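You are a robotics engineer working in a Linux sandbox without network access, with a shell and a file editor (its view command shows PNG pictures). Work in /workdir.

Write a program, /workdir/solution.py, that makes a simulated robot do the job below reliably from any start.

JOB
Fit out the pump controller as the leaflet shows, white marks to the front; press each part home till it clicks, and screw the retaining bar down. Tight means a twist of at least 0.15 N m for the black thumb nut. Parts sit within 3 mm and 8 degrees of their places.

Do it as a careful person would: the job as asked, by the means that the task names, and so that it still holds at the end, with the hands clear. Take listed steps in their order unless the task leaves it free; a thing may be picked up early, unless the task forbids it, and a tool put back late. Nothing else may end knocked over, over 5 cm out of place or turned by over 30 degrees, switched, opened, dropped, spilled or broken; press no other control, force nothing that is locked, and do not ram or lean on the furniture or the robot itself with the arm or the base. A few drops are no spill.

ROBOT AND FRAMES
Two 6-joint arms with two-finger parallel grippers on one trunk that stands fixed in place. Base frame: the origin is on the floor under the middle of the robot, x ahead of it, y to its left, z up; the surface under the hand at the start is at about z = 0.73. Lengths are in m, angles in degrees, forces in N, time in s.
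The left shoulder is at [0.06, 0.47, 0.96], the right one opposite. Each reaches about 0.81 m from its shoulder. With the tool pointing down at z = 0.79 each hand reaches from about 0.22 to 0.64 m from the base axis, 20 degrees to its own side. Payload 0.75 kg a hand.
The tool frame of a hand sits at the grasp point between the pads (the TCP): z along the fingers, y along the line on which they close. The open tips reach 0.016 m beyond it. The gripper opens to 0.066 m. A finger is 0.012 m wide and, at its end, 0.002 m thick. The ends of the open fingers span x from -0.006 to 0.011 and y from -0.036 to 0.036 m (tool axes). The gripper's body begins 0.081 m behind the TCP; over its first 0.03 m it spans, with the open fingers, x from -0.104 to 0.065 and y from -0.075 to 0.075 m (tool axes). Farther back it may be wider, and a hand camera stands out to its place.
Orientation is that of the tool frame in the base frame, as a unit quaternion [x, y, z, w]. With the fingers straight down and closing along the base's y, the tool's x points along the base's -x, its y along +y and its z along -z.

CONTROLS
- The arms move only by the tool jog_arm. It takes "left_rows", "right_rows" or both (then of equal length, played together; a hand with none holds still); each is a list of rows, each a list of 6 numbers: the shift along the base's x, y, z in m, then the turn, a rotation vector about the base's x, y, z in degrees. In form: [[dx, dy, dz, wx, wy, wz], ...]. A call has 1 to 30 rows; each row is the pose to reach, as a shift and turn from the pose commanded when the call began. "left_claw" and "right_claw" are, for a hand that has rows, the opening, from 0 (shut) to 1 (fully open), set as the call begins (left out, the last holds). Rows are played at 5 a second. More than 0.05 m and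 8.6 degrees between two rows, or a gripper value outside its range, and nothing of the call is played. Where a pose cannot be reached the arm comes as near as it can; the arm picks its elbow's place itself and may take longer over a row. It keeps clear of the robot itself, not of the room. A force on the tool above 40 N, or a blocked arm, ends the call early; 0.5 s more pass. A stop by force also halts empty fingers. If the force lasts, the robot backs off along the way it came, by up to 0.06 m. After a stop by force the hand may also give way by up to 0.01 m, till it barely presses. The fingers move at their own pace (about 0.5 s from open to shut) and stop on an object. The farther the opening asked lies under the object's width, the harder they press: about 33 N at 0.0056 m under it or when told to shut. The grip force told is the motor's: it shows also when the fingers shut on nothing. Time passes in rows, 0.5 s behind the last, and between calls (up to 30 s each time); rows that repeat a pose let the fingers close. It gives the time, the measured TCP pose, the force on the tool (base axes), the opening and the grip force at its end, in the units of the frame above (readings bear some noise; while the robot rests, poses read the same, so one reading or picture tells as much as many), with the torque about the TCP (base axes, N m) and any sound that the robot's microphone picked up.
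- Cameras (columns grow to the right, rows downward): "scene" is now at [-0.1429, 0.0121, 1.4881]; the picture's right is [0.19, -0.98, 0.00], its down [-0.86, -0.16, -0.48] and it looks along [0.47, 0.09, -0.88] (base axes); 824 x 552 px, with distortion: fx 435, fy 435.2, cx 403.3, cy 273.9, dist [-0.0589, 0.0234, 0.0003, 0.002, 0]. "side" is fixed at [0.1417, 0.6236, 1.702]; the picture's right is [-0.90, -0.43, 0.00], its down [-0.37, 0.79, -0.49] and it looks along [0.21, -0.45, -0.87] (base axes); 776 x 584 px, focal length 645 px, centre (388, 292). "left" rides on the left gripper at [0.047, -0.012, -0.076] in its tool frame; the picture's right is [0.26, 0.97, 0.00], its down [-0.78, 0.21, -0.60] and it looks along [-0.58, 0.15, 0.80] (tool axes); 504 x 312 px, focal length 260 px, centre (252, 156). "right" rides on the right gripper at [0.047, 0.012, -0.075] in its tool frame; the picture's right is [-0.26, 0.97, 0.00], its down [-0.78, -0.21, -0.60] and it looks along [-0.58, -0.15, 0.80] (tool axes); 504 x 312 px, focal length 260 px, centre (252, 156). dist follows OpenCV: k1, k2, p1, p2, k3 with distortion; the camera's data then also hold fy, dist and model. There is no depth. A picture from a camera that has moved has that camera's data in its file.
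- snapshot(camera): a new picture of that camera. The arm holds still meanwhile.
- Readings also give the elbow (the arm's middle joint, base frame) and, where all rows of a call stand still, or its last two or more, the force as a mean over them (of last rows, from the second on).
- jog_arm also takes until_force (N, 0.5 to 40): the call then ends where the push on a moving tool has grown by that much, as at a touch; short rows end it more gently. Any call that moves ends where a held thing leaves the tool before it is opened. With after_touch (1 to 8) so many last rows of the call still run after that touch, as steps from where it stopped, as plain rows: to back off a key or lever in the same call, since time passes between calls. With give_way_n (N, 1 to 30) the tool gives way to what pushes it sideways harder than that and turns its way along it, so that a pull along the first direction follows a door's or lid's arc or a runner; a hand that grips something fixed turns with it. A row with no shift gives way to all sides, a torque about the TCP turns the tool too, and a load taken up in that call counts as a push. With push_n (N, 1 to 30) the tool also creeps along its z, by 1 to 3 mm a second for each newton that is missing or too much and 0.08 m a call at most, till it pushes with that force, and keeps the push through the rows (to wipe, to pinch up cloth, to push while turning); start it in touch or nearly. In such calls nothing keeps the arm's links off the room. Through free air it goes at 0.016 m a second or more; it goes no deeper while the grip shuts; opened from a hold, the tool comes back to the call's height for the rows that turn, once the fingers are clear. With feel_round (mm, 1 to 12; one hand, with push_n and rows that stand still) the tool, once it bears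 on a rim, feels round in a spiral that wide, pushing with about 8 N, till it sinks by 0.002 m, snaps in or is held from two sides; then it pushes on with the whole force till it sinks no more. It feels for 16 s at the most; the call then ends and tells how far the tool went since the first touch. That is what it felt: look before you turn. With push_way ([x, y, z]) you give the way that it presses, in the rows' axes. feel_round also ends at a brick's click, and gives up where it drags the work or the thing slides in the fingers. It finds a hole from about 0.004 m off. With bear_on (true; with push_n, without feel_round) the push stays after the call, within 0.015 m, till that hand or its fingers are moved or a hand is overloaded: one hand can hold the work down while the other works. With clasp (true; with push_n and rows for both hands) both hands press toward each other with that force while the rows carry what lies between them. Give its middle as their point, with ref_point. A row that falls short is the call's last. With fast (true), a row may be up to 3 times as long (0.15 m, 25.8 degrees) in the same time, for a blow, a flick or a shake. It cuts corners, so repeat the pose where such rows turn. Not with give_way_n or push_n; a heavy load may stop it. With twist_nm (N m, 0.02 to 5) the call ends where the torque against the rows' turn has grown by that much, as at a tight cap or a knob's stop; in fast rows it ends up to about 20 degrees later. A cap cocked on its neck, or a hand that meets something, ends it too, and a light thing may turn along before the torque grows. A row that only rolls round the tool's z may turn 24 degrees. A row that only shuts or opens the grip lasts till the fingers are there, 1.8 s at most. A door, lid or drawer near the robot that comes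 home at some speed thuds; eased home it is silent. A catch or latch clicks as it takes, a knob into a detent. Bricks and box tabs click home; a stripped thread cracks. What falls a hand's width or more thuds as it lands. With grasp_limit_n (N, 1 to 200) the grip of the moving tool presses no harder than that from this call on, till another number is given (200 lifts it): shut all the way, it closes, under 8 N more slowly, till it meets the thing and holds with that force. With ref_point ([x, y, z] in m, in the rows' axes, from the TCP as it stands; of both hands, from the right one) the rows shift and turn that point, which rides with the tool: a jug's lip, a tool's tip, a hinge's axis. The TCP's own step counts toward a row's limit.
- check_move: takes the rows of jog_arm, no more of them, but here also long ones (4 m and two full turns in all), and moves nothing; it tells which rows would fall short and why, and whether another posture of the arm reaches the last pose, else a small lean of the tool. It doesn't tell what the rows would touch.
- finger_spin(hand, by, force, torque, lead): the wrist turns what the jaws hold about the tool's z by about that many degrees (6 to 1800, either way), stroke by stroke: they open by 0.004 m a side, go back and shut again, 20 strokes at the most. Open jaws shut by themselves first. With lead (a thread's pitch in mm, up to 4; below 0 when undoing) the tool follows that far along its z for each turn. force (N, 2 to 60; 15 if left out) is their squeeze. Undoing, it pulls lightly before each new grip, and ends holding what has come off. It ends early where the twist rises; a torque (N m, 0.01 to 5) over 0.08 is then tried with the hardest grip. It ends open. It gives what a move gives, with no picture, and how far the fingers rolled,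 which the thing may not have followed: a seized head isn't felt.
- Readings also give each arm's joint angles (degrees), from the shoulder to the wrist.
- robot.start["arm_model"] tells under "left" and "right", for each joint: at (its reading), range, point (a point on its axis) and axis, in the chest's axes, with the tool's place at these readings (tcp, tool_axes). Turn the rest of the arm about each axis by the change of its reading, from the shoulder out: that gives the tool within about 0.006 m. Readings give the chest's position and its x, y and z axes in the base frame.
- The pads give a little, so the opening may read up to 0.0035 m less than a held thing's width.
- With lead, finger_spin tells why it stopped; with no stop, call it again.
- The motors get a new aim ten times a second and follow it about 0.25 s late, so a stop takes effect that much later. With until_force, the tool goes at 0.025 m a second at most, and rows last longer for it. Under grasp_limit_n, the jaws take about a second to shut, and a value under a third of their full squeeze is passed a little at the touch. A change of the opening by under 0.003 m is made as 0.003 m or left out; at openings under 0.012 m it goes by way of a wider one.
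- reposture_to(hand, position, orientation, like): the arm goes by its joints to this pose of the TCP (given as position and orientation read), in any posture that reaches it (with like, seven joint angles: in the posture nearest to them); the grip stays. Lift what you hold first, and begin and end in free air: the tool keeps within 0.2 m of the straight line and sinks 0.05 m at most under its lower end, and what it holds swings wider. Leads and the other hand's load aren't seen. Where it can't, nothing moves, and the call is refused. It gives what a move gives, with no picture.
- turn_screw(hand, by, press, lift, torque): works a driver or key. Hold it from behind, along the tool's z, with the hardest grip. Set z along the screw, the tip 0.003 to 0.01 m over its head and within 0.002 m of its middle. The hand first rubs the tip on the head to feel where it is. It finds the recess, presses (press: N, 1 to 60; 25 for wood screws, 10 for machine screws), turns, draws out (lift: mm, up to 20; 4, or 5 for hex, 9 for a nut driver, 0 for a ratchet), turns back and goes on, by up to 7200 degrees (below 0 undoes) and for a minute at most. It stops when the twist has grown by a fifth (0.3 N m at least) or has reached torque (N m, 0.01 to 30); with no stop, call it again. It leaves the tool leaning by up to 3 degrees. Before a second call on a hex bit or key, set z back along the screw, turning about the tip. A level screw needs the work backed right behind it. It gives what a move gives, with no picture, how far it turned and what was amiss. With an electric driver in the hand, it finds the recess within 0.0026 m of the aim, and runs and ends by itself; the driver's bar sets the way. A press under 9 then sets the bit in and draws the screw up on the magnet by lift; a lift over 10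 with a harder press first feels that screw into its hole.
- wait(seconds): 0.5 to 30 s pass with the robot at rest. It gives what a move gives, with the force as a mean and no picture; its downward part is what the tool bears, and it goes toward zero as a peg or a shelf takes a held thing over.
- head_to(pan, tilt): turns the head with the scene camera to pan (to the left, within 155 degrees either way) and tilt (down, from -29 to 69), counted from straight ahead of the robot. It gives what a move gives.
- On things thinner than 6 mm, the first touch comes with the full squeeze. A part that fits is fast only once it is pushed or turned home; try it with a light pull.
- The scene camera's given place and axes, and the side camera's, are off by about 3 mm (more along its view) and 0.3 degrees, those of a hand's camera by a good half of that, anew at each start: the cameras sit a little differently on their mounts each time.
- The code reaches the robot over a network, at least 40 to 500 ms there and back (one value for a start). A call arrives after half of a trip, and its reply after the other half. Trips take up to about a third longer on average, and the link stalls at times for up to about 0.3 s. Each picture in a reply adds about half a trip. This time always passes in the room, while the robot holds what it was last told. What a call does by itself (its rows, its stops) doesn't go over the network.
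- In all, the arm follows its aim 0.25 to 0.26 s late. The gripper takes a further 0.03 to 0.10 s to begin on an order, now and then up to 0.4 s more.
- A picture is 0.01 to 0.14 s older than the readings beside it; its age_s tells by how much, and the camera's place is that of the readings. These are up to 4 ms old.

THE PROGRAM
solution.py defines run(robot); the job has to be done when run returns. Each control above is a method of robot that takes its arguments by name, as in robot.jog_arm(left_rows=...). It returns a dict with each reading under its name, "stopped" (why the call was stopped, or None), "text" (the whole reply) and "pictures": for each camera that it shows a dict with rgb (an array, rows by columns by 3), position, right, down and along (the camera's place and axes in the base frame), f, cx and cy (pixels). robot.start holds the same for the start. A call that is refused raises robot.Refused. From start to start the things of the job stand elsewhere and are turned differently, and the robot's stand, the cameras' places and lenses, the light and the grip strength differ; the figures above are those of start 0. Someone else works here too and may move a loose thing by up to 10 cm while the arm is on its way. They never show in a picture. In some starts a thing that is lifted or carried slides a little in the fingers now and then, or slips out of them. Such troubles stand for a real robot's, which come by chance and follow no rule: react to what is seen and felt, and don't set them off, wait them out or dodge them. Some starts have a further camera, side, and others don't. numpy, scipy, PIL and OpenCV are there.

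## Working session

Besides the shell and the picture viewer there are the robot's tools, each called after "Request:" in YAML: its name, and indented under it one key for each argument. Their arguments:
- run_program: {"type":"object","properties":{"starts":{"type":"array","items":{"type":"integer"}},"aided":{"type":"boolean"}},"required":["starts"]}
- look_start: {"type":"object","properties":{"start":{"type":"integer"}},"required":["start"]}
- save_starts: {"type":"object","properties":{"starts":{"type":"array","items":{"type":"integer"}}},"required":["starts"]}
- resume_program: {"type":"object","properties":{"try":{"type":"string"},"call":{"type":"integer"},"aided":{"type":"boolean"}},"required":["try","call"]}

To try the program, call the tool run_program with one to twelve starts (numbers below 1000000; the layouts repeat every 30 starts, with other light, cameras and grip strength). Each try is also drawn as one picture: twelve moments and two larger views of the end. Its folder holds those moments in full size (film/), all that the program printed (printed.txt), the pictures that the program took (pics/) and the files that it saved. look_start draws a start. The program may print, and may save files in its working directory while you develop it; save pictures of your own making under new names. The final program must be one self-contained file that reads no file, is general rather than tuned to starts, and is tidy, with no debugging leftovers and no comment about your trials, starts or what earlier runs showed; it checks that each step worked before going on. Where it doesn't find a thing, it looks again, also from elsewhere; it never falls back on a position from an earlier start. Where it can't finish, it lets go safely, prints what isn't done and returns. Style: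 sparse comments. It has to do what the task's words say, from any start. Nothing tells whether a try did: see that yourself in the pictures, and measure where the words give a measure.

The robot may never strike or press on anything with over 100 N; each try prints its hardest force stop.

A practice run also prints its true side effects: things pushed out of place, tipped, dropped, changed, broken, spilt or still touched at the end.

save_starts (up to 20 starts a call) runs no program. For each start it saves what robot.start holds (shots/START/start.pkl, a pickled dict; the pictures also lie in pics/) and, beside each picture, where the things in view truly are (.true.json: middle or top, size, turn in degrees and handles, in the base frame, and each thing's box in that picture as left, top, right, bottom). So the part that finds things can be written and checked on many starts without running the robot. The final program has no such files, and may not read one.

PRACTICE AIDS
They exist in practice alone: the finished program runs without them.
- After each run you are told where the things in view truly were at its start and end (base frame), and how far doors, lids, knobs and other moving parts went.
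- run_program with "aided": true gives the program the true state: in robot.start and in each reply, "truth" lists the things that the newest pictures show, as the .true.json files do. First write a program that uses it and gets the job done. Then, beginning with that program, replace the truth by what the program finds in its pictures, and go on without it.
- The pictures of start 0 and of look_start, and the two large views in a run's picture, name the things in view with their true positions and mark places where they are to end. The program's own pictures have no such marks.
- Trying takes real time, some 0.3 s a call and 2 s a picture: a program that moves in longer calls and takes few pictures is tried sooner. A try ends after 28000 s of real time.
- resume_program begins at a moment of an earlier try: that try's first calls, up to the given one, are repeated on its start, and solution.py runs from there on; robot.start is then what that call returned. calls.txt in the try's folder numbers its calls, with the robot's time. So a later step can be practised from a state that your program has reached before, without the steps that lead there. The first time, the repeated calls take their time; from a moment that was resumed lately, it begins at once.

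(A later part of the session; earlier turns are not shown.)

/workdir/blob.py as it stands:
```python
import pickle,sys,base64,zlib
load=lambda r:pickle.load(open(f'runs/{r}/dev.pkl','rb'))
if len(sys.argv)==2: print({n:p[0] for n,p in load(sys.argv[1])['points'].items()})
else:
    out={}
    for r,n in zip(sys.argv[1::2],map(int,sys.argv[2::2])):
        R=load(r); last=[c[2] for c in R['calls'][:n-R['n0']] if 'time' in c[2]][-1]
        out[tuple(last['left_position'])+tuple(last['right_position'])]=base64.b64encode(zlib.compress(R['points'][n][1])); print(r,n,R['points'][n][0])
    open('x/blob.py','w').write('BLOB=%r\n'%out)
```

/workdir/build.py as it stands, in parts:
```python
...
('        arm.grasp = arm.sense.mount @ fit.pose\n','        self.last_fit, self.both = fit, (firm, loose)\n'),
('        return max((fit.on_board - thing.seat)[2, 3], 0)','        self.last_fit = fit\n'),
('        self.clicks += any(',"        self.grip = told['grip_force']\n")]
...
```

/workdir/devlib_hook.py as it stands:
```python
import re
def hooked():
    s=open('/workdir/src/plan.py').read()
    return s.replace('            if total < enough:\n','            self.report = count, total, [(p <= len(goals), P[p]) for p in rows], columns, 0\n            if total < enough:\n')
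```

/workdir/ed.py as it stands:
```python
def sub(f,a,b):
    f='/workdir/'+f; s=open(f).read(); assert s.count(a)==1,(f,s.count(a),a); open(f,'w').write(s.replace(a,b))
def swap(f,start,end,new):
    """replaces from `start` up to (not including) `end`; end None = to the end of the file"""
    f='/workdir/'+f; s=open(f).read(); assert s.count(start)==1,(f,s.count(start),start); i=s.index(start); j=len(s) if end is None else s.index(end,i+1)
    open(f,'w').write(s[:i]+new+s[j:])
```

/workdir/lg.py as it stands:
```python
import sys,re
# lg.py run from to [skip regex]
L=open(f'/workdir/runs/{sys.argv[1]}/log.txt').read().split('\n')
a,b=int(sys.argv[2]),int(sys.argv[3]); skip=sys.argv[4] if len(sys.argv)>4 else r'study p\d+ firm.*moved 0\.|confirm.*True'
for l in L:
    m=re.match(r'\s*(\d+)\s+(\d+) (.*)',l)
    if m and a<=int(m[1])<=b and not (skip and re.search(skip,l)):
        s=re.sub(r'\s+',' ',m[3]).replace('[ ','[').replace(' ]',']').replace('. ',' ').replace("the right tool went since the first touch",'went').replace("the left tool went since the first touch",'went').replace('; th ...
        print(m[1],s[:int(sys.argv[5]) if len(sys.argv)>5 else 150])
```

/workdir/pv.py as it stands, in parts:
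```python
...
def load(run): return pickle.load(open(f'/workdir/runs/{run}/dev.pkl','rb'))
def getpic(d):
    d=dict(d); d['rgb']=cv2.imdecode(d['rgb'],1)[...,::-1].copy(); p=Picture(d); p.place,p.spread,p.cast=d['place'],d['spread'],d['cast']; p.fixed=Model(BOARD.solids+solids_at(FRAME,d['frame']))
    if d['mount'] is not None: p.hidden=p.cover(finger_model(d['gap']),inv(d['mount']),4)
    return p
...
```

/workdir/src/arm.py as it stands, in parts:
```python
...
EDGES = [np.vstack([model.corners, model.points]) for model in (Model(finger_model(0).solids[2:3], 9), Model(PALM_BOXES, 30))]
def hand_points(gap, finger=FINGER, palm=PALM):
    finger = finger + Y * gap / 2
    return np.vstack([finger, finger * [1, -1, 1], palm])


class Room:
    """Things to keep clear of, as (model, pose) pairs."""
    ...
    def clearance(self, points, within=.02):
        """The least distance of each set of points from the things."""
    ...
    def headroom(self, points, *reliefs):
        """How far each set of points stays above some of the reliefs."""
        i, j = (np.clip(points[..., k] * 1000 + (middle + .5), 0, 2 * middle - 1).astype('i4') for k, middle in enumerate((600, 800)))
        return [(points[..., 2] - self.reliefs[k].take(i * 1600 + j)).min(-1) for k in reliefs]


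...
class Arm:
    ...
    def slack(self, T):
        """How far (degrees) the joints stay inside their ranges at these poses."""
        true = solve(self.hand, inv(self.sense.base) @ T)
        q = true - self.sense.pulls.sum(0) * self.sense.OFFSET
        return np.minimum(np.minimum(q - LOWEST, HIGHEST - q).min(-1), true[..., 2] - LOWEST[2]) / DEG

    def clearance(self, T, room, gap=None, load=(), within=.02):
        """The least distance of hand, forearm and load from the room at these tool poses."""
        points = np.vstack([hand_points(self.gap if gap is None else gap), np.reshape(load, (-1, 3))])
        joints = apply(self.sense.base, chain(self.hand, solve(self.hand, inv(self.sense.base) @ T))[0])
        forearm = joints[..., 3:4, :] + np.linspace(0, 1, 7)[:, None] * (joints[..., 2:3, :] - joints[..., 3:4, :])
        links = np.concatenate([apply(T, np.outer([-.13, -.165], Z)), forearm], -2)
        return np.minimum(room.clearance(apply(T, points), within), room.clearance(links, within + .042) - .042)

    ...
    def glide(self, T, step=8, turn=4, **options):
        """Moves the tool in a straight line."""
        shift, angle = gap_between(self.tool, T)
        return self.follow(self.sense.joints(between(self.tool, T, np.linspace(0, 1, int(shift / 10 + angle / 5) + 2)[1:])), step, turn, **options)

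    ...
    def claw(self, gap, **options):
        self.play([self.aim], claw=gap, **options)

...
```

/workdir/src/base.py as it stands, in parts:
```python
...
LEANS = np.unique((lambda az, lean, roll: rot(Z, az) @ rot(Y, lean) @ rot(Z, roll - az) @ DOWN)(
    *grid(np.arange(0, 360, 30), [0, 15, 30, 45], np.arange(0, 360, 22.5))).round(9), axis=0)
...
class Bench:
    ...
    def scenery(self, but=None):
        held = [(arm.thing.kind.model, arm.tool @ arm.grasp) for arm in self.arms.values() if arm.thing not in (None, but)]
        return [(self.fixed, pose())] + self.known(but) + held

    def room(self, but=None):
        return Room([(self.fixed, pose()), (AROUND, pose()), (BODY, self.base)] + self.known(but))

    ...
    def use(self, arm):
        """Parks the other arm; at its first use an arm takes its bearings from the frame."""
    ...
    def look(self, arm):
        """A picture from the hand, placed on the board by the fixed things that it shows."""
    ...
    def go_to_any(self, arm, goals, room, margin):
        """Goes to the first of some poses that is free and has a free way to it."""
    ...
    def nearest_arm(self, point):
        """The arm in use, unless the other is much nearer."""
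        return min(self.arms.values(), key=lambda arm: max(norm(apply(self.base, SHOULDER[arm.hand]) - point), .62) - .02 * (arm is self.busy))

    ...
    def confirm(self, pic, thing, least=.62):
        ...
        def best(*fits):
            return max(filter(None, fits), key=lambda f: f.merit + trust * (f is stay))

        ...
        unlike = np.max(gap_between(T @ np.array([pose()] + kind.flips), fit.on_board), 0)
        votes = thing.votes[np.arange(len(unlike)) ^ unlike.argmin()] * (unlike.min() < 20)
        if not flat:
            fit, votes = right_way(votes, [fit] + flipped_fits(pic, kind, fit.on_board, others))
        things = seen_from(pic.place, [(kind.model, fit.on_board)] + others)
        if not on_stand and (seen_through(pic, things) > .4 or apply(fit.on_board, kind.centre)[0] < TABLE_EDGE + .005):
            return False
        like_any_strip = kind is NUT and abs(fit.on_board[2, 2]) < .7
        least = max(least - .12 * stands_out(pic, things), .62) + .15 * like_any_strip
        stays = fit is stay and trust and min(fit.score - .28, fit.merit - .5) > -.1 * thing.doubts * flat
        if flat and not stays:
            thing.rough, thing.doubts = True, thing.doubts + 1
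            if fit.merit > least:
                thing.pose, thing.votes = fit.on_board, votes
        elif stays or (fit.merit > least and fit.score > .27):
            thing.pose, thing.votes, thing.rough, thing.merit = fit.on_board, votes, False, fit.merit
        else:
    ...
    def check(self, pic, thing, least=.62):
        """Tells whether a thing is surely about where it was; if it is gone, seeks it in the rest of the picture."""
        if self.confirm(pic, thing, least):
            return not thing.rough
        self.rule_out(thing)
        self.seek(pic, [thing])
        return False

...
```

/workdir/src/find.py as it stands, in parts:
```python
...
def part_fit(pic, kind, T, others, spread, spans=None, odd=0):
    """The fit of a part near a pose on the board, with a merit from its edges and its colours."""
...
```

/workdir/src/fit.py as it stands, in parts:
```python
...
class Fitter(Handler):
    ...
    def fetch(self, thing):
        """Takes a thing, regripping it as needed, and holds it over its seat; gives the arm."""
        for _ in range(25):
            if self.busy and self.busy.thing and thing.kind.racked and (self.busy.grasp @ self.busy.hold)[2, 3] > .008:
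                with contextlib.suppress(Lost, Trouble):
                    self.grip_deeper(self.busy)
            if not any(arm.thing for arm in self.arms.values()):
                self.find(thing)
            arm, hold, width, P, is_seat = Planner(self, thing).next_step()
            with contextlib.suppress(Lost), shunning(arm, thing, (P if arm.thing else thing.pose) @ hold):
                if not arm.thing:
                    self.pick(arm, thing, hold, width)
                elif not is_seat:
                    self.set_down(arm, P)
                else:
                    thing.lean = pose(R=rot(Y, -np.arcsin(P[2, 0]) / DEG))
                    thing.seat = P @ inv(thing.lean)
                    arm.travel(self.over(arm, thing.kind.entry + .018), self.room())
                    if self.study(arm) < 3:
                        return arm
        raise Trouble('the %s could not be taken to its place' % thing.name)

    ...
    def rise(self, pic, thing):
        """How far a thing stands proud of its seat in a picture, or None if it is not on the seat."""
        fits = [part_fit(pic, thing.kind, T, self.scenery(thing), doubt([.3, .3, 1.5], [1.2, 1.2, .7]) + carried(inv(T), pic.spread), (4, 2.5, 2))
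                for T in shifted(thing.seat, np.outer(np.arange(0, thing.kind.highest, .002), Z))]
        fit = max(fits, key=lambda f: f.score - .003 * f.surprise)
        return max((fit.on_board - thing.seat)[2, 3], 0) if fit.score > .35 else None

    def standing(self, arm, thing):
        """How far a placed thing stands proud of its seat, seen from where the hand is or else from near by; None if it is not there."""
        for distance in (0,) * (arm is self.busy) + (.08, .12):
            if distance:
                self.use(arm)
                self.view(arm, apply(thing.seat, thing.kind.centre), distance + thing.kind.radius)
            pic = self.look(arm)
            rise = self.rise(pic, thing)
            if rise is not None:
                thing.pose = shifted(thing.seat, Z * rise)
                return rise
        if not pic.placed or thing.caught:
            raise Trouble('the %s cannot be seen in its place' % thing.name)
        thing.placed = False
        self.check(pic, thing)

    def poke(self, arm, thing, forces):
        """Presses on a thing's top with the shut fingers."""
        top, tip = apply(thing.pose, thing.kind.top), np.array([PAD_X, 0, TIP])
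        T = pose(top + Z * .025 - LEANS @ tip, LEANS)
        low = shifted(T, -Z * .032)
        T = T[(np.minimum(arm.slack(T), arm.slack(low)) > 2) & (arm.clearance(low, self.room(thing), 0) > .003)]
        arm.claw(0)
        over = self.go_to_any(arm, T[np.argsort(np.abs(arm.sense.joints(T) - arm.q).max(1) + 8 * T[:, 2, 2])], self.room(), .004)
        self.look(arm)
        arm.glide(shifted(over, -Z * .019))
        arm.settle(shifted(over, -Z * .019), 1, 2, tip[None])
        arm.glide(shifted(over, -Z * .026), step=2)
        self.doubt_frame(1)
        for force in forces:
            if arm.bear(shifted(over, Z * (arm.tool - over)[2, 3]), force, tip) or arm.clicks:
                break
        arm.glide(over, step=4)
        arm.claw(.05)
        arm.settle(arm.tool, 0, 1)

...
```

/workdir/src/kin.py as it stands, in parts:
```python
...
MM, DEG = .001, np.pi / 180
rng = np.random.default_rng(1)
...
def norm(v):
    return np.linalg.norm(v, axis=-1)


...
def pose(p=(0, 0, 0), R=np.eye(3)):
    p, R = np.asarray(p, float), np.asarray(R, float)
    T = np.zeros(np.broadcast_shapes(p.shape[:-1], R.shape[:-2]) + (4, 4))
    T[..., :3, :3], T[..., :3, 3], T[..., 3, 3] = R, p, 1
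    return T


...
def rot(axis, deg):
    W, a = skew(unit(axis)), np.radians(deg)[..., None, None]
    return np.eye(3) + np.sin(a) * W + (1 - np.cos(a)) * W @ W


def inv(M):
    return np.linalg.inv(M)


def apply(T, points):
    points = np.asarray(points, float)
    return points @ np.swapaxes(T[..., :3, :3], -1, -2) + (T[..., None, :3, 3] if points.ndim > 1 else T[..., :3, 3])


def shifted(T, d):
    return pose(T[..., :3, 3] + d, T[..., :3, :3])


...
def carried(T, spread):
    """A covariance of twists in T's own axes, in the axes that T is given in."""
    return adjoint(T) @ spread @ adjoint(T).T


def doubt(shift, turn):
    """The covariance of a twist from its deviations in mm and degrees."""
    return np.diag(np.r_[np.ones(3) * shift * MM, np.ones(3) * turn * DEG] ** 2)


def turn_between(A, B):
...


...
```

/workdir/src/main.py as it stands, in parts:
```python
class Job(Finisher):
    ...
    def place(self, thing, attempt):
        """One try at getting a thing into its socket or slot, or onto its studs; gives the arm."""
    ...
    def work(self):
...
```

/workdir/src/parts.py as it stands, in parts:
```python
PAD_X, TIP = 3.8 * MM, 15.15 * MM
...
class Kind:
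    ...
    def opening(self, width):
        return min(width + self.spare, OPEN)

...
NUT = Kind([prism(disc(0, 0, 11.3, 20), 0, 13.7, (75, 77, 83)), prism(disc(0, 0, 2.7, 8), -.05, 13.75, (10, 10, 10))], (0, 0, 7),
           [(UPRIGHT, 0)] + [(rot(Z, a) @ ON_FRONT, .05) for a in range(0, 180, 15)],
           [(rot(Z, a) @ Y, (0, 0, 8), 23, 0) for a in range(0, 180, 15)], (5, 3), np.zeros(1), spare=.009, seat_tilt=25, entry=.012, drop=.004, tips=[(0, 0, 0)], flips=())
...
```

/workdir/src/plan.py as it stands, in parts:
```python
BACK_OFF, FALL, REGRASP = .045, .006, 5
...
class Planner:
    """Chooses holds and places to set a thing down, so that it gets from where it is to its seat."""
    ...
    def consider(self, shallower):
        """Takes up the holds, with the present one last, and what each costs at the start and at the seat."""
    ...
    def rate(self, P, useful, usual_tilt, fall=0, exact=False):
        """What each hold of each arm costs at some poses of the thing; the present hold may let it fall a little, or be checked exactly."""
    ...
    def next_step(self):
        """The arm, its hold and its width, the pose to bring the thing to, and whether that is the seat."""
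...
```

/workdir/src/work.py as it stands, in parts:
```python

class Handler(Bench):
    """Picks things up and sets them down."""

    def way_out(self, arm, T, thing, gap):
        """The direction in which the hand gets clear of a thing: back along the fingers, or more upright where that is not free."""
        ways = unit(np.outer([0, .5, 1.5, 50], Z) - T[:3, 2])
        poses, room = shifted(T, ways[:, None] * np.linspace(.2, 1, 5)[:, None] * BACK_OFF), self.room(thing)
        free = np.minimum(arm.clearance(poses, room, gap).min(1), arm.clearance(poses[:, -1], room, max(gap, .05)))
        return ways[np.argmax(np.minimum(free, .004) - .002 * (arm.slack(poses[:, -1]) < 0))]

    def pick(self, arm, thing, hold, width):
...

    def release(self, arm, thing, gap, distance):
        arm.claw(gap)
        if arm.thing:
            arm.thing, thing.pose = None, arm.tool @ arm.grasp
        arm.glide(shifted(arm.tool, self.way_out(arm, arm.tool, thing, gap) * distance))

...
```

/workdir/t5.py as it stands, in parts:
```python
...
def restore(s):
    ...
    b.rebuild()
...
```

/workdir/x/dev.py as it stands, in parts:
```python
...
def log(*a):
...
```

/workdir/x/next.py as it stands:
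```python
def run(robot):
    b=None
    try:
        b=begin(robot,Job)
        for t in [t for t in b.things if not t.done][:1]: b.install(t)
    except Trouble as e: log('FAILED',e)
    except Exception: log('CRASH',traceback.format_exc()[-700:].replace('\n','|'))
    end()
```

View /workdir/v/a.png

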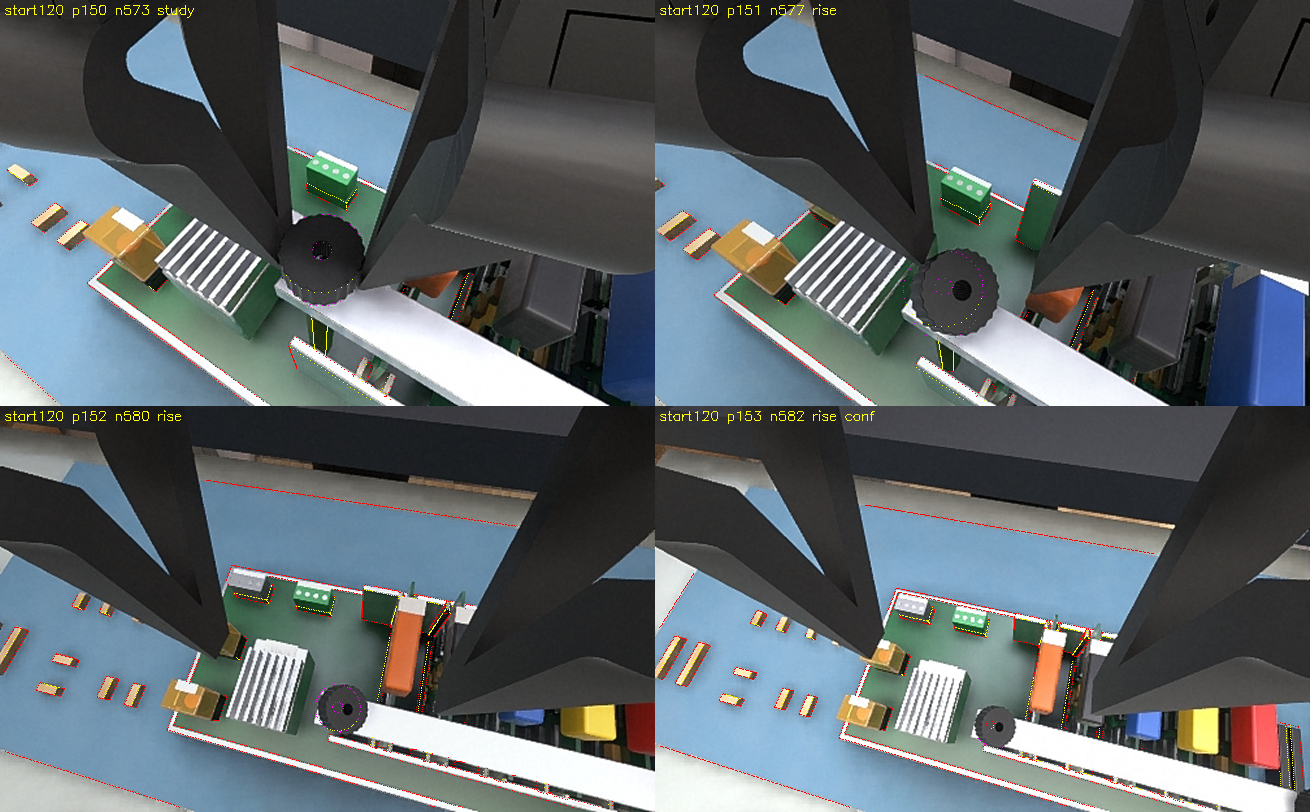

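```bash
cd /workdir && export OMP_NUM_THREADS=1 && cat > t34.py <<'E'
from t5 import *
R=load('059_start120')
b=restore(pickle.loads(R['points'][576][1])); th=b.things[12]
ims=[]
for k in 151,152,153:
    pic=getpic(R['pics'][k]); pic.fixed=b.fixed
    res=[]
    for a in range(0,360,60):
        T=shifted(th.seat,Z*.007)@pose(R=rot(Z,a)@rot(X,15)@rot(Z,-a))
        f=part_fit(pic,NUT,T,b.scenery(th),doubt([1,1,2],[7,7,.7])+carried(inv(T),pic.spread),(4,2.5,2)); res.append(f)
        print(k,a,'%.2f %.1f %.2f'%(f.score,f.surprise,f.merit),np.round((f.on_board-th.seat)[:3,3]/MM,1),np.round(turn_between(th.seat,f.on_board)/DEG),np.round((apply(f.on_board,NUT.centre)-apply(th.seat,NUT.centre))/MM,1))
E
python t34.py; cat > t35.py <<'E'
from t5 import *
from devlib_hook import hooked
import devlib
exec(hooked(),vars(devlib)); Planner=devlib.Planner
R=load('059_start123')
e=R['extra'][-1]; b=restore(e[1]); th=b.things[e[2]]; print(th.pose)
P=Planner(b,th)
for s in 0,2,3:
    P.consider(s); f=np.isfinite(P.first[0]).any(0); print(s,f.sum(),set(P.widths[f]))
    T=th.pose@P.holds; arm=b.arms['right']; tilt=np.arccos(-T[:,2,2])/DEG
    sl=arm.slack(np.stack([T, shifted(T, -BACK_OFF * T[:, :3, 2]), shifted(T, .03 * Z)])).min(0)
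    near=np.array([P.room.headroom(apply(t,hand_points(th.kind.opening(w),*EDGES)),0)[0] for t,w in zip(T,P.widths)])
    ok=(tilt<75)&(sl>0)
    print('  reachable',ok.sum(),'best',sorted(zip(np.round(near[ok]/MM,1).tolist(),tilt[ok].round().tolist(),P.widths[ok].tolist(),sl[ok].round().tolist()))[-6:])
E
python t35.py; python pv.py 2 1.3 0 059_start123 73 76 78 80
```

```text
151 0 0.18 1.4 0.50 [-0.9  0.6  7.1] [13.  3.  0.] [-0.6 -0.9  6.9]
151 60 0.24 1.2 0.53 [-1.  -0.2  6.3] [10. 14. -0.] [ 0.7 -1.4  5.9]
151 120 0.14 0.2 0.45 [-0.2 -0.   6.4] [-7. 11. -0.] [1.1 0.8 6.2]
151 180 0.68 2.9 1.13 [-1.1  0.3  7.6] [-22.   5.  -1.] [-0.5  3.   7. ]
151 240 0.28 4.3 0.66 [-0.6  0.5  4.4] [-14. -12.  -1.] [-2.   2.2  4. ]
151 300 0.23 2.9 0.55 [-0.6  1.4  5.8] [ 10. -12.   0.] [-2.1  0.2  5.5]
152 0 0.24 2.4 0.56 [-0.5 -1.3  8.4] [20. -3. -0.] [-0.9 -3.8  7.9]
152 60 0.18 0.7 0.51 [-0.5  0.   6.5] [ 7. 18.  0.] [ 1.6 -0.8  6.1]
152 120 0.58 4.7 0.98 [-0.4  1.4  9.7] [-12.   6.   1.] [0.3 2.8 9.5]
152 180 0.59 1.7 1.01 [-0.2  1.2  8.7] [-14.   4.  -0.] [0.3 2.9 8.5]
152 240 0.60 6.6 1.00 [0.6 1.4 9. ] [-12.  -0.  -1.] [0.6 2.9 8.8]
152 300 0.13 0.2 0.47 [0.1 0.2 6.6] [  9. -12.   0.] [-1.3 -1.   6.4]
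153 0 0.26 3.3 0.58 [-0.4 -1.8  8.7] [19. -3. -0.] [-0.9 -4.1  8.3]
153 60 0.40 7.3 0.75 [-0.5  1.5  7.2] [-6.  7.  1.] [0.3 2.3 7.1]
153 120 0.58 3.4 0.98 [-0.2  1.1  8.5] [-12.   5.   1.] [0.4 2.6 8.3]
153 180 0.65 1.2 1.07 [0.  1.1 7.8] [-16.   3.  -0.] [0.4 3.  7.5]
153 240 0.57 5.7 0.96 [1.  1.2 8.6] [-11.  -2.  -1.] [0.8 2.6 8.4]
153 300 0.16 0.4 0.49 [0.6 0.3 6.6] [  8. -13.   0.] [-1.  -0.7  6.3]
[[ 0.627  0.245  0.739  0.124]
 [ 0.762  0.005 -0.648 -0.398]
 [-0.162  0.97  -0.183  0.023]
 [ 0.     0.     0.     1.   ]]
0 0 set()
  reachable 0 best []
2 0 set()
  reachable 0 best []
3 0 set()
  reachable 0 best []
```

View /workdir/v/a.png

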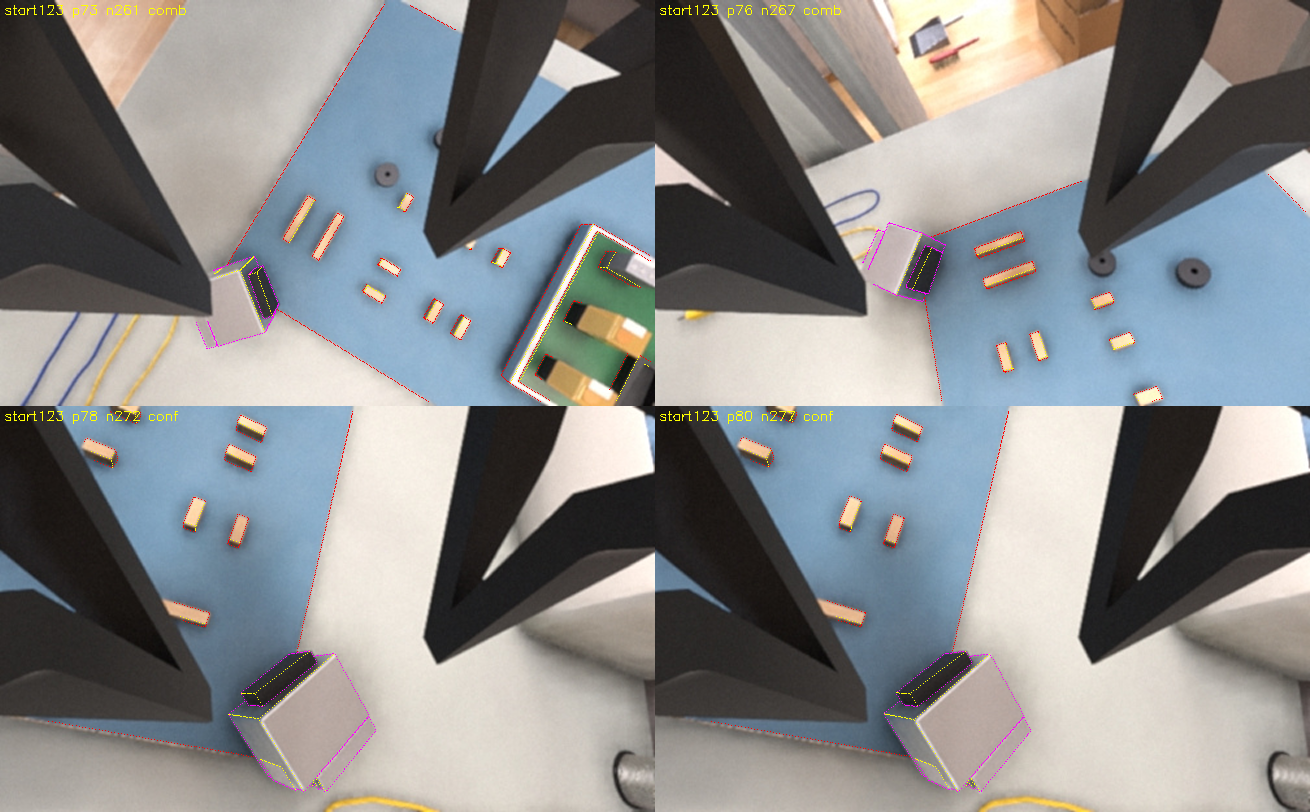

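```bash
cd /workdir && sed -n 1,31p src/arm.py && sed -n '/^class Arm/,$p' src/arm.py
```

```text
def finger_model(gap):
    blade = [(x, y, 15.15) for x in (-1.07, 8.74) for y in (-.19, 1.54)] + [(25, 4.1, -42), (20.7, 25, -42), (-25.9, 6.54, -55), (-25.9, 20, -55)]
    root = [(x, y, z) for x, z in disc(24.6, -46.8, 5, 8) for y in (6.1, 25.3)] + [(x, y, -78) for x in (17.5, -10) for y in (4.5, 22.5)]
    return Model([Solid([(x, side * (gap / MM / 2 + y), z) for x, y, z in corners], BLACK, weight)
                  for side in (-1, 1) for corners, weight in ((blade, 1), (root, 0))])


class FingerOutline(Outline):
    """The fingers are darker than whatever lies behind them."""

    def __init__(self, pic, things):
        super().__init__(pic, things)
        self.step[:] = np.where(np.isfinite(trace(things, pic.rays(self.px + self.across))[0]), -80, 80)[:, None]
        self.weights = self.weights * ~self.crease


OPEN = .066
FINGER = Model(finger_model(0).solids[2:]).skin(7)
FINGER = np.vstack([FINGER[FINGER[:, 2] < .008], np.c_[tuple(grid([-2, 2, 6, 10], [0, 2.5], [9, 13, 16]))] * MM])
PALM_BOXES = [box(-22, 22, -75, 75, -105, -81, BLACK), box(-104, -22, -23, 23, -132, -94, BLACK), box(22, 65, -22, 22, -100, -72, BLACK)]
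PALM = Model(PALM_BOXES).skin(16)
EDGES = [np.vstack([model.corners, model.points]) for model in (Model(finger_model(0).solids[2:3], 9), Model(PALM_BOXES, 30))]


def hand_points(gap, finger=FINGER, palm=PALM):
    finger = finger + Y * gap / 2
    return np.vstack([finger, finger * [1, -1, 1], palm])


class Arm:
    """Moves one arm to true poses on the board, making up for the sag and the friction of its joints."""
    SAG, FRICTION, DRAG = np.array([[0, 2.29, 1.73, 7.9, 4.8, 0], [.07, .04, .39, .1, .15, .13], [0, 1.55, 0, 2.8, 0, 0]]) * DEG
    STIFFNESS = np.array([1.8, 4.8, 5, .7, 2, .15]) / DEG
    LAG_DOUBT = np.array([[.03, .12, .15, .08, .1, .05], [.04, .12, .1, .05, .06, .05]]).T[..., None] ** 2 * np.eye(2)

    def __init__(self, robot, hand):
        self.robot, self.hand = robot, hand
        self.clicks = 0
        self.read(robot.start)
        self.lag, self.lag_spread = np.zeros((6, 2)), self.LAG_DOUBT.copy()
        self.aim = self.aim_for(self.q, 0)
        self.thing, self.hold, self.grasp, self.width = None, None, None, 0
        pic = Picture(robot.start['pictures'][hand])
        self.told_mount = inv(chain(hand, self.q)[2]) @ pic.told
        fit = Fit(pic, [(finger_model(self.gap), inv(self.told_mount))], doubt(1.5, .1), spans=(12, 8, 5, 3, 2), edges_of=FingerOutline)
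        self.sense = Sense(hand, pose(), inv(fit.pose))

    def read(self, reply):
        self.reply, told = reply, {key[len(self.hand) + 1:]: value for key, value in reply.items() if key.startswith(self.hand)}
        self.gap, self.force, self.torque = told['finger_gap'], np.array(told['force']), np.array(told['ft_torque'])
        self.clicks += any(line.startswith('heard') and ('snap' in line or 'click' in line) for line in reply.get('text', '').splitlines())
        q = np.delete(told['joint angles'], 2) * DEG * SIGN[self.hand]
        T, read = chain(self.hand, q)[2], pose(told['position'], Rotation.from_quat(told['orientation']).as_matrix())
        weights = 1 / np.r_[[.1 * MM] * 3, [.07 * DEG] * 3, [.04 * DEG] * 6]
        miss = np.r_[(read - T)[:3, 3], turn_between(T, read), np.zeros(6)]
        self.q = q + np.linalg.lstsq(np.vstack([jacobian(self.hand, q), np.eye(6)]) * weights[:, None], miss * weights, rcond=None)[0]

    @property
    def tool(self):
        return self.sense.tool(self.q)

    @property
    def load(self):
        return apply(self.grasp, self.thing.kind.skin) if self.thing else ()

    def slack(self, T):
        """How far (degrees) the joints stay inside their ranges at these poses."""
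        true = solve(self.hand, inv(self.sense.base) @ T)
        q = true - self.sense.pulls.sum(0) * self.sense.OFFSET
        return np.minimum(np.minimum(q - LOWEST, HIGHEST - q).min(-1), true[..., 2] - LOWEST[2]) / DEG

    def clearance(self, T, room, gap=None, load=(), within=.02):
        """The least distance of hand, forearm and load from the room at these tool poses."""
        points = np.vstack([hand_points(self.gap if gap is None else gap), np.reshape(load, (-1, 3))])
        joints = apply(self.sense.base, chain(self.hand, solve(self.hand, inv(self.sense.base) @ T))[0])
        forearm = joints[..., 3:4, :] + np.linspace(0, 1, 7)[:, None] * (joints[..., 2:3, :] - joints[..., 3:4, :])
        links = np.concatenate([apply(T, np.outer([-.13, -.165], Z)), forearm], -2)
        return np.minimum(room.clearance(apply(T, points), within), room.clearance(links, within + .042) - .042)

    def play(self, aims, claw=None, **options):
        """Sends joint aims as rows; tells why the arm stopped, if it did."""
        if claw is not None:
            options[self.hand + '_claw'] = float(np.clip(claw / OPEN, 0, 1))
        way = np.array([self.aim] + list(aims))
        shift, angle = gap_between(chain(self.hand, way[:-1])[2], chain(self.hand, way[1:])[2])
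        aims = np.vstack([np.linspace(a, b, int(parts) + 2)[1:] for a, b, parts in zip(way, way[1:], np.maximum(shift / 46, angle / 8.1))])
        for first in range(0, len(aims), 30):
            some = aims[first:first + 30]
            A, T = chain(self.hand, self.aim)[2], chain(self.hand, some)[2]
            rows = np.c_[(T - A)[:, :3, 3], turn_between(A, T) / DEG].round(6).tolist()
            self.read(self.robot.jog_arm(**{self.hand + '_rows': rows}, **options))
            self.aim = self.q.copy() if self.reply['stopped'] else some[-1]
            self.mind_load()
            if self.reply['stopped']:
                return self.reply['stopped']
            if 'out of reach' in self.reply['text']:
                with contextlib.suppress(self.robot.Refused):
                    self.reposture(self.aim_for(self.q, 0))
                return 'out of reach'

    def spaced(self, way, step, turn):
        """Postures along a way of postures, no farther apart than step (mm) and turn (degrees)."""
        share = np.linspace(0, len(way) - 1, 30 * len(way))
        fine = np.stack([np.interp(share, np.arange(len(way)), joint) for joint in np.transpose(way)], -1)
        T = chain(self.hand, fine)[2]
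        shift, angle = gap_between(T[:-1], T[1:])
        length = np.r_[0, np.cumsum(np.maximum(np.maximum(shift / step, angle / turn), np.abs(np.diff(fine, axis=0)).max(1) / DEG / turn / 1.3))]
        return np.stack([np.interp(np.linspace(0, length[-1], int(length[-1]) + 2), length, joint) for joint in fine.T], -1)

    def aim_for(self, q, sides):
        """The aim that brings each joint to q when it comes there upward (1) or downward (-1)."""
        points, axes, T = chain(self.hand, q)
        lever = np.cross(axes, .3 * T[:3, 3] + .7 * points[3] - points)[:, 2]
        return q + self.SAG * lever + self.lag[:, 0] + sides * (self.FRICTION + self.DRAG * np.abs(lever) + self.lag[:, 1])

    def learn_lag(self, sides, gone, noise):
        self.lag_spread += (self.LAG_DOUBT - self.lag_spread) * min(.03 + gone, .6)
        miss = self.aim - self.aim_for(self.q, sides)
        if np.abs(miss).max() < .8 * DEG:
            h = np.c_[np.ones(6), sides] * np.abs(sides)[:, None]
            gain = np.einsum('jab,jb->ja', self.lag_spread, h)
            gain /= (gain * h).sum(1, keepdims=True) + noise ** 2
            limit = 3 * DEG * np.sqrt(self.LAG_DOUBT.sum(-1))
            self.lag = np.clip(self.lag + gain * miss[:, None], -limit, limit)
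            self.lag_spread -= np.einsum('ja,jb,jbc->jac', gain, h, self.lag_spread)

    def follow(self, way, step=35, turn=7, rest=1, **options):
        """Goes along a way of postures."""
        way = self.spaced([self.q] + list(way), step, turn)
        aims, gone = [], np.zeros(6)
        for change, q in zip(np.diff(way, axis=0), way[1:]):
            gone = np.where(change * gone > 0, gone, 0) + change
            aims.append(self.aim_for(q, np.sign(gone) * (np.abs(gone) > .04 * DEG)))
        stopped = self.play(aims + aims[-1:] * rest, **options)
        if not stopped:
            self.learn_lag(np.sign(gone) * (np.abs(gone) > .3 * DEG), norm(way[-1] - way[0]), .2)
        return stopped

    def reposture(self, aim):
        """Goes to a joint aim in free air, more exactly than by rows."""
        T = chain(self.hand, aim)[2]
        self.read(self.robot.reposture_to(hand=self.hand, position=T[:3, 3].tolist(), orientation=Rotation.from_matrix(T[:3, :3]).as_quat().tolist(),
                                          like=np.insert(aim * SIGN[self.hand] / DEG, 2, 0).tolist()))
        self.aim = aim
        self.mind_load()

    def mind_load(self):
        thing = self.thing
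        if thing and (self.gap < self.width - 7 * MM or 'left the tool' in (self.reply['stopped'] or '')):
            self.thing, thing.last_seen = None, apply(self.tool @ self.grasp, thing.kind.centre) * [1, 1, 0]
            raise Lost()

    def settle(self, T, within=1., tries=4, points=np.zeros((1, 3))):
        """Corrects the pose in free air until some points of the tool are off by less than `within` mm; height counts less."""
        for left in range(tries, -1, -1):
            off = norm((apply(self.tool, points) - apply(T, points)) * [1, 1, .4]).max() / MM
            if not left or (off < within and gap_between(self.tool, T)[1] < .25 + .3 * within):
                return off
            goal = self.sense.joints(T)
            sides = np.sign(goal - self.q) * (np.abs(goal - self.q) > .025 * DEG)
            try:
                self.reposture(self.aim_for(goal, sides))
                self.learn_lag(sides, 0, .06)
            except self.robot.Refused:
                self.follow([goal], step=8, turn=3)

    def glide(self, T, step=8, turn=4, **options):
        """Moves the tool in a straight line."""
        shift, angle = gap_between(self.tool, T)
        return self.follow(self.sense.joints(between(self.tool, T, np.linspace(0, 1, int(shift / 10 + angle / 5) + 2)[1:])), step, turn, **options)

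    def lower(self, T, height):
        """Goes down slowly to a height over a pose; tells whether nothing was in the way."""
        return not self.glide(shifted(T, Z * height), step=2.5) and (self.tool - T)[2, 3] < max(height, 0) + .0045

    def bear(self, T, force, point):
        """Makes for a pose and presses straight down there with a point of the tool."""
        wanted = np.r_[Z, np.cross(self.tool[:3, :3] @ point, Z)] * force
        strain = jacobian(self.hand, self.q).T @ (np.r_[self.force, self.torque] - wanted) / self.STIFFNESS
        aim = self.aim + self.sense.joints(T) - self.q + strain
        return self.play(list(self.spaced([self.aim, aim], 5, 2)[1:]) + [aim] * 2)

    def feel(self, reach, force):
        """Feels round for an opening under the held thing."""
        self.play([self.aim] * 3, push_n=force, push_way=[0, 0, -1], feel_round=reach)
        self.take_aim()

    def take_aim(self):
        """Reckons the aim from the strain on the joints, after the robot has moved it by itself."""
        self.aim = self.aim_for(self.q, 0) - jacobian(self.hand, self.q).T @ np.r_[self.force, self.torque] / self.STIFFNESS

    def route(self, T, room, gap):
        """A way of postures to T that keeps clear of the room."""
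        ends = np.array([self.q, self.sense.joints(T)])
        poses = self.sense.tool(ends)
        room_at_ends = self.clearance(poses, room, gap, self.load)

        def passable(way, margin):
            at = self.sense.tool(self.spaced(way, 12, 4))
            gone = np.array([gap_between(at, end)[0] for end in poses]) * MM
            needed = np.minimum((room_at_ends[:, None] - 1.5 * MM + 10 * margin * gone).min(0), margin)
            return np.all(self.clearance(at, room, gap, self.load) >= needed) and self.slack(at).min() > min(self.slack(poses).min(), 0) - 3

        def raised(q, height):
            T = shifted(self.sense.tool(q), Z * height)
            return self.sense.joints(T) if self.slack(T) > 0 else q - np.array([0, 2.5, -1, 0, 1.5, 0]) * height

        ways = [[ends[0], raised(ends[0], a), raised(ends[1], b), ends[1]] for a, b in sorted(zip(*grid(*[[0, .03, .07, .12, .18]] * 2)), key=sum)]
        for _ in range(100):
            lifted = [self.sense.joints(shifted(T, rng.uniform(0, .1) * Z - rng.uniform(0, .05) * T[:3, 2])) for T in poses]
            via = np.clip(raised(ends.mean(0), .1) + rng.normal(size=6) * np.array([15, 15, 15, 20, 20, 30]) * DEG, LOWEST, HIGHEST)
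            ways.append([ends[0], lifted[0], via, lifted[1], ends[1]])
        for margin, way in itertools.product((.015, .006), ways if room_at_ends[1] > 0 else []):
            if passable(way, margin):
                return way[1:]
        raise Trouble('no free way for the %s arm' % self.hand)

    def travel(self, T, room, gap=None):
        if self.follow(self.route(T, room, gap), claw=gap):
            raise Trouble('the %s arm was stopped on its way' % self.hand)

    def claw(self, gap, **options):
        self.play([self.aim], claw=gap, **options)

    def snap(self):
        """A picture with the camera's pose on the board, as far as it is known; the fingers are masked."""
        pic = Picture(self.robot.snapshot(camera=self.hand)['pictures'][self.hand])
        self.q = solve(self.hand, pic.told @ inv(self.told_mount))
        pic.hidden = pic.cover(finger_model(self.gap), inv(self.sense.mount), 4)
        pic.place, pic.spread = self.tool @ self.sense.mount, self.sense.spread(self.q)
        return pic
```

```bash
cd /workdir && export OMP_NUM_THREADS=1 && python - <<'E'
from ed import *
sub('src/work.py',"""    def release(self, arm, thing, gap, distance):
""","""    def pushes(self, arm, thing, way):
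        \"\"\"Tool poses just before a thing from which the shut fingers can push it one way.\"\"\"
        aim = apply(thing.pose, np.array(thing.kind.grips[rng.integers(len(thing.kind.grips))][1]) * MM)
        T = np.concatenate([pose(aim + Z * up - LEANS @ FINGER_END, LEANS) for up in (0, .005, .01, .015)])
        T = rng.permutation(T[arm.slack(T) > 2])[:120]
        if not len(T):
            return T
        steps = np.arange(-.07, 0, .003)
        apart = Room([(thing.kind.model, thing.pose)]).clearance(apply(shifted(T[:, None], np.outer(steps, way)), hand_points(0)))
        first = (apart < .007).argmax(1)
        order = [k for k in np.argsort(-first) if first[k] and apart[k].min() < -2 * MM]
        T = shifted(T, np.outer(steps[first - 1], way))[order]
        path = shifted(T[:, None], np.vstack([np.outer(np.linspace(0, NUDGE + .01, 8), way), .03 * Z]))
        return T[((arm.slack(path) > 1) & (arm.clearance(path, self.room(thing), 0) > .002)).all(1)] if order else T

    def nudge(self, thing):
        \"\"\"Pushes a thing that cannot be gripped where it lies towards a better place.\"\"\"
        arm, ways = self.nearest_arm(thing.centre), rot(Z, np.arange(0, 360, 20)) @ X
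        path = shifted(thing.pose, (ways[:, None] + .3 * Z) * np.linspace(.004, NUDGE, 8)[:, None])
        ends = thing.centre + NUDGE * ways
        holds = np.isfinite(Planner(self, thing).rate(path[:, -1], True, 50)).sum((1, 2))
        costs = norm(ends - np.clip(ends, [-.13, -.35, 0], [0, .35, 1])) / .01 - np.log(holds + 1) + rng.uniform(0, 1, len(ways))
        free = self.room(thing).clearance(apply(path, thing.kind.skin)).min(1) > -MM
        self.use(arm)
        for way in ways[free][np.argsort(costs[free])][:9]:
            starts = self.pushes(arm, thing, way)
            if len(starts):
                arm.claw(0)
                start = shifted(self.go_to_any(arm, shifted(starts, Z * .03), self.room(), .003), -Z * .03)
                self.look(arm)
                arm.glide(start, step=4)
                if not arm.glide(shifted(start, way * (NUDGE + .01)), step=4):
                    thing.pose = shifted(thing.pose, way * NUDGE)
                thing.last_seen = thing.centre * [1, 1, 0]
                arm.glide(shifted(arm.tool, Z * .03 - way * .008))
                return

    def release(self, arm, thing, gap, distance):
""")
sub('src/work.py',"\n\nclass Handler(Bench):","\n\nNUDGE, FINGER_END = .035, np.array([PAD_X, 0, TIP])\n\n\nclass Handler(Bench):")
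sub('src/fit.py',"""        top, tip = apply(thing.pose, thing.kind.top), np.array([PAD_X, 0, TIP])
        T = pose(top + Z * .025 - LEANS @ tip, LEANS)
""","""        T = pose(apply(thing.pose, thing.kind.top) + Z * .025 - LEANS @ FINGER_END, LEANS)
""")
sub('src/fit.py',"1, 2, tip[None])","1, 2, FINGER_END[None])")
sub('src/fit.py',"force, tip) or arm.clicks","force, FINGER_END) or arm.clicks")
sub('src/fit.py',"""            arm, hold, width, P, is_seat = Planner(self, thing).next_step()
""","""            try:
                arm, hold, width, P, is_seat = Planner(self, thing).next_step()
            except Trouble:
                if thing.pose is not None:
                    self.nudge(thing)
                raise
""")
sub('src/fit.py',"""        fits = [part_fit(pic, thing.kind, T, self.scenery(thing), doubt([.3, .3, 1.5], [1.2, 1.2, .7]) + carried(inv(T), pic.spread), (4, 2.5, 2))
                for T in shifted(thing.seat, np.outer(np.arange(0, thing.kind.highest, .002), Z))]
        fit = max(fits, key=lambda f: f.score - .003 * f.surprise)
        return max((fit.on_board - thing.seat)[2, 3], 0) if fit.score > .35 else None
""","""        def best(poses, spread):
            return max((part_fit(pic, thing.kind, T, self.scenery(thing), spread + carried(inv(T), pic.spread), (4, 2.5, 2)) for T in poses),
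                       key=lambda f: f.score - .003 * f.surprise)

        fit = best(shifted(thing.seat, np.outer(np.arange(0, thing.kind.highest, .002), Z)), doubt([.3, .3, 1.5], [1.2, 1.2, .7]))
        if fit.score <= .35 and thing.kind is NUT:  # it may sit cocked on its stud
            turns = rot(Z, np.arange(0, 360, 45))
            cocked = best(shifted(thing.seat @ pose(R=turns @ rot(X, 15) @ inv(turns)), Z * .007), doubt([1, 1, 2], [7, 7, .7]))
            return .007 if cocked.score > .48 else None
        return max((fit.on_board - thing.seat)[2, 3], 0) if fit.score > .35 else None
""")
sub('src/fit.py',"""        thing.placed = False
        self.check(pic, thing)
""","""        thing.placed, thing.last_seen = False, thing.centre * [1, 1, 0]
        self.check(pic, thing)
""")
sub('src/base.py',".15 * like_any_strip",".25 * like_any_strip")
sub('build.py',"('        return max((fit.on_board - thing.seat)[2, 3], 0)'","('        if fit.score <= .35 and thing.kind is NUT:'")
E
grep -n "^def inv\|^inv\|inv =" -A3 src/kin.py | head; cat >> t35.py <<'E'
Handler=devlib.Handler
arm=b.arms['right']
for way in rot(Z,np.arange(90,300,30))@X:
    t0=time.time(); T=b.pushes(arm,th,way); print(way,len(T),'%.1fs'%(time.time()-t0), np.round(apply(T[:2],FINGER_END)/MM).tolist(), np.round(np.arccos(-T[:2,2,2])/DEG))
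ways=rot(Z, np.arange(0, 360, 20)) @ X
path = shifted(th.pose, (ways[:, None] + .3 * Z) * np.linspace(.004, NUDGE, 8)[:, None])
print(np.isfinite(Planner(b, th).rate(path[:, -1], True, 50)).sum((1, 2)))
print(np.round(b.room(th).clearance(apply(path, th.kind.skin)).min(1)/MM))
E
python t35.py | tail -9
```

```text
63:def inv(M):
64-    return np.linalg.inv(M)
65-
66-
[0. 1. 0.] 99 0.5s [[154.0, -459.0, 30.0], [154.0, -459.0, 40.0]] [45. 45.]
[-0.5    0.866  0.   ] 33 0.4s [[165.0, -456.0, 40.0], [166.0, -459.0, 40.0]] [45. 45.]
[-0.866  0.5    0.   ] 0 0.5s [] []
[-1.  0.  0.] 0 0.5s [] []
[-0.866 -0.5    0.   ] 0 0.5s [] []
[-0.5   -0.866  0.   ] 15 0.3s [[175.0, -374.0, 39.0], [175.0, -374.0, 39.0]] [45. 45.]
[-0. -1.  0.] 23 0.3s [[158.0, -367.0, 39.0], [158.0, -361.0, 34.0]] [45. 45.]
[  0   0   0   0   0   0  17  45  98 136 132 108  55  13   0   0   0   0]
[-7. -5.  1.  1.  1.  1.  1.  1.  1.  0.  1.  1.  1.  1.  1.  1.  1. -5.]
```

```bash
cd /workdir && python blob.py 059_start123 288 059_start120 576 && python build.py x/dev.py x/blob.py x/next.py
```

```text
059_start123 288 end
059_start120 576 released
2298 lines
```

Request:
resume_program:
  try: "059_start123"
  call: 288

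```text
start 123: the program ran to its end; ended at 977 s after 90 calls; force stops 0; side effects: none; picture: runs/060_start123/film.png
truly, at the start (base frame, m): retaining bar middle [0.487, 0.31, 0.756], turned -90.0 degrees; red plug-in card middle [0.617, 0.264, 0.793], turned -90.0 degrees; yellow plug-in card middle [0.617, 0.399, 0.793], turned -90.0 degrees; blue plug-in card middle [0.617, 0.311, 0.793], turned 90.0 degrees; black plug-in card middle [0.617, 0.219, 0.793], turned -90.0 degrees; orange plug-in card middle [0.617, 0.354, 0.793], turned -90.0 degrees; supply module middle [0.679, -0.38, 0.772], turned -64.0 degrees; amber relay middle [0.619, -0.247, 0.75], turned -77.0 degrees; amber relay middle [0.549, -0.248, 0.75], turned 151.0 degrees; green terminal plug middle [0.478, -0.088, 0.748], turned 125.0 degrees; grey terminal plug middle [0.439, -0.289, 0.748], turned -85.0 degrees; black thumb nut middle [0.505, -0.318, 0.747], turned -95.0 degrees; black thumb nut middle [0.564, -0.35, 0.747], turned -34.0 degrees; controller kit board middle [0.562, 0.0, 0.745], turned -90.0 degrees; controller frame middle [0.592, 0.0, 0.807], turned -90.0 degrees
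truly, at the end (base frame, m): retaining bar middle [0.487, 0.31, 0.756], turned -90.0 degrees; red plug-in card middle [0.617, 0.263, 0.793], turned -90.0 degrees; yellow plug-in card middle [0.617, 0.398, 0.793], turned -90.0 degrees; blue plug-in card middle [0.617, 0.312, 0.793], turned 90.0 degrees; black plug-in card middle [0.617, 0.218, 0.793], turned -90.0 degrees; orange plug-in card middle [0.617, 0.353, 0.793], turned -90.0 degrees; supply module middle [0.732, -0.411, 0.759], turned -180.0 degrees; amber relay middle [0.644, -0.142, 0.788], turned -91.0 degrees; amber relay middle [0.592, -0.142, 0.789], turned -90.0 degrees; green terminal plug middle [0.537, -0.075, 0.779], turned -90.0 degrees; grey terminal plug middle [0.537, -0.135, 0.779], turned -90.0 degrees; black thumb nut middle [0.505, -0.318, 0.747], turned -95.0 degrees; black thumb nut middle [0.564, -0.35, 0.747], turned -34.0 degrees; yellow measuring lead middle [0.862, -0.472, 0.732]; blue measuring lead middle [0.861, -0.525, 0.732]; yellow test plug middle [0.992, -0.458, 0.736], turned -90.0 degrees
378 calls 373 s
```

```bash
cd /workdir; python lg.py 060_start123 288 400 'frame' | cut -c1-200 | head -60
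```

```text
291  look p0 False 0 0 0.00
295 BACK OFF no way was found to bring the supply module to its place
300  confirm p2 supply module False 0.23 0.47 0.45 [101.3 -394.4 30.6] up [0 0.01 -1.]
308 COMB p6 supply module 0.87 [109 -401 0.] [141.9 -413.1 17.9] up [-0.2 0.96 -0.19]
311  look p7 False 0 0 0.00
315 BACK OFF no way was found to bring the supply module to its place
320  confirm p9 supply module False 0.20 0.51 0.45 [103.3 -395.2 30.7] up [0 0 -1.]
328 COMB p13 supply module 0.95 [109 -401 0.] [142 -413.1 18.2] up [-0.16 0.97 -0.17]
332  look p14 False 0 0 0.00
336 BACK OFF no way was found to bring the supply module to its place
341  confirm p16 supply module False 0.15 0.58 0.44 [107.1 -396.2 30.9] up [-0 0 -1.]
349 COMB p20 supply module 0.95 [109 -401 0.] [141.8 -412.9 18.4] up [-0.16 0.97 -0.17]
352  look p21 False 0.36 27 0.88
356 BACK OFF no way was found to bring the supply module to its place
361  confirm p23 supply module False 0.18 0.49 0.41 [102.6 -397 30.5] up [0.01 -0.01 -1.]
369 COMB p27 supply module 0.57 [107 -413 0.] [136.2 -421.1 20.3] up [0.99 0.03 -0.12]
371  confirm p28 supply module True 0.50 0.92 0.96 [142.2 -412.9 18.6] up [-0.16 0.97 -0.18]
375  look p29 False 0 0 0.00
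378 FAILED no way was found to bring the supply module to its place
378 ## point end
```

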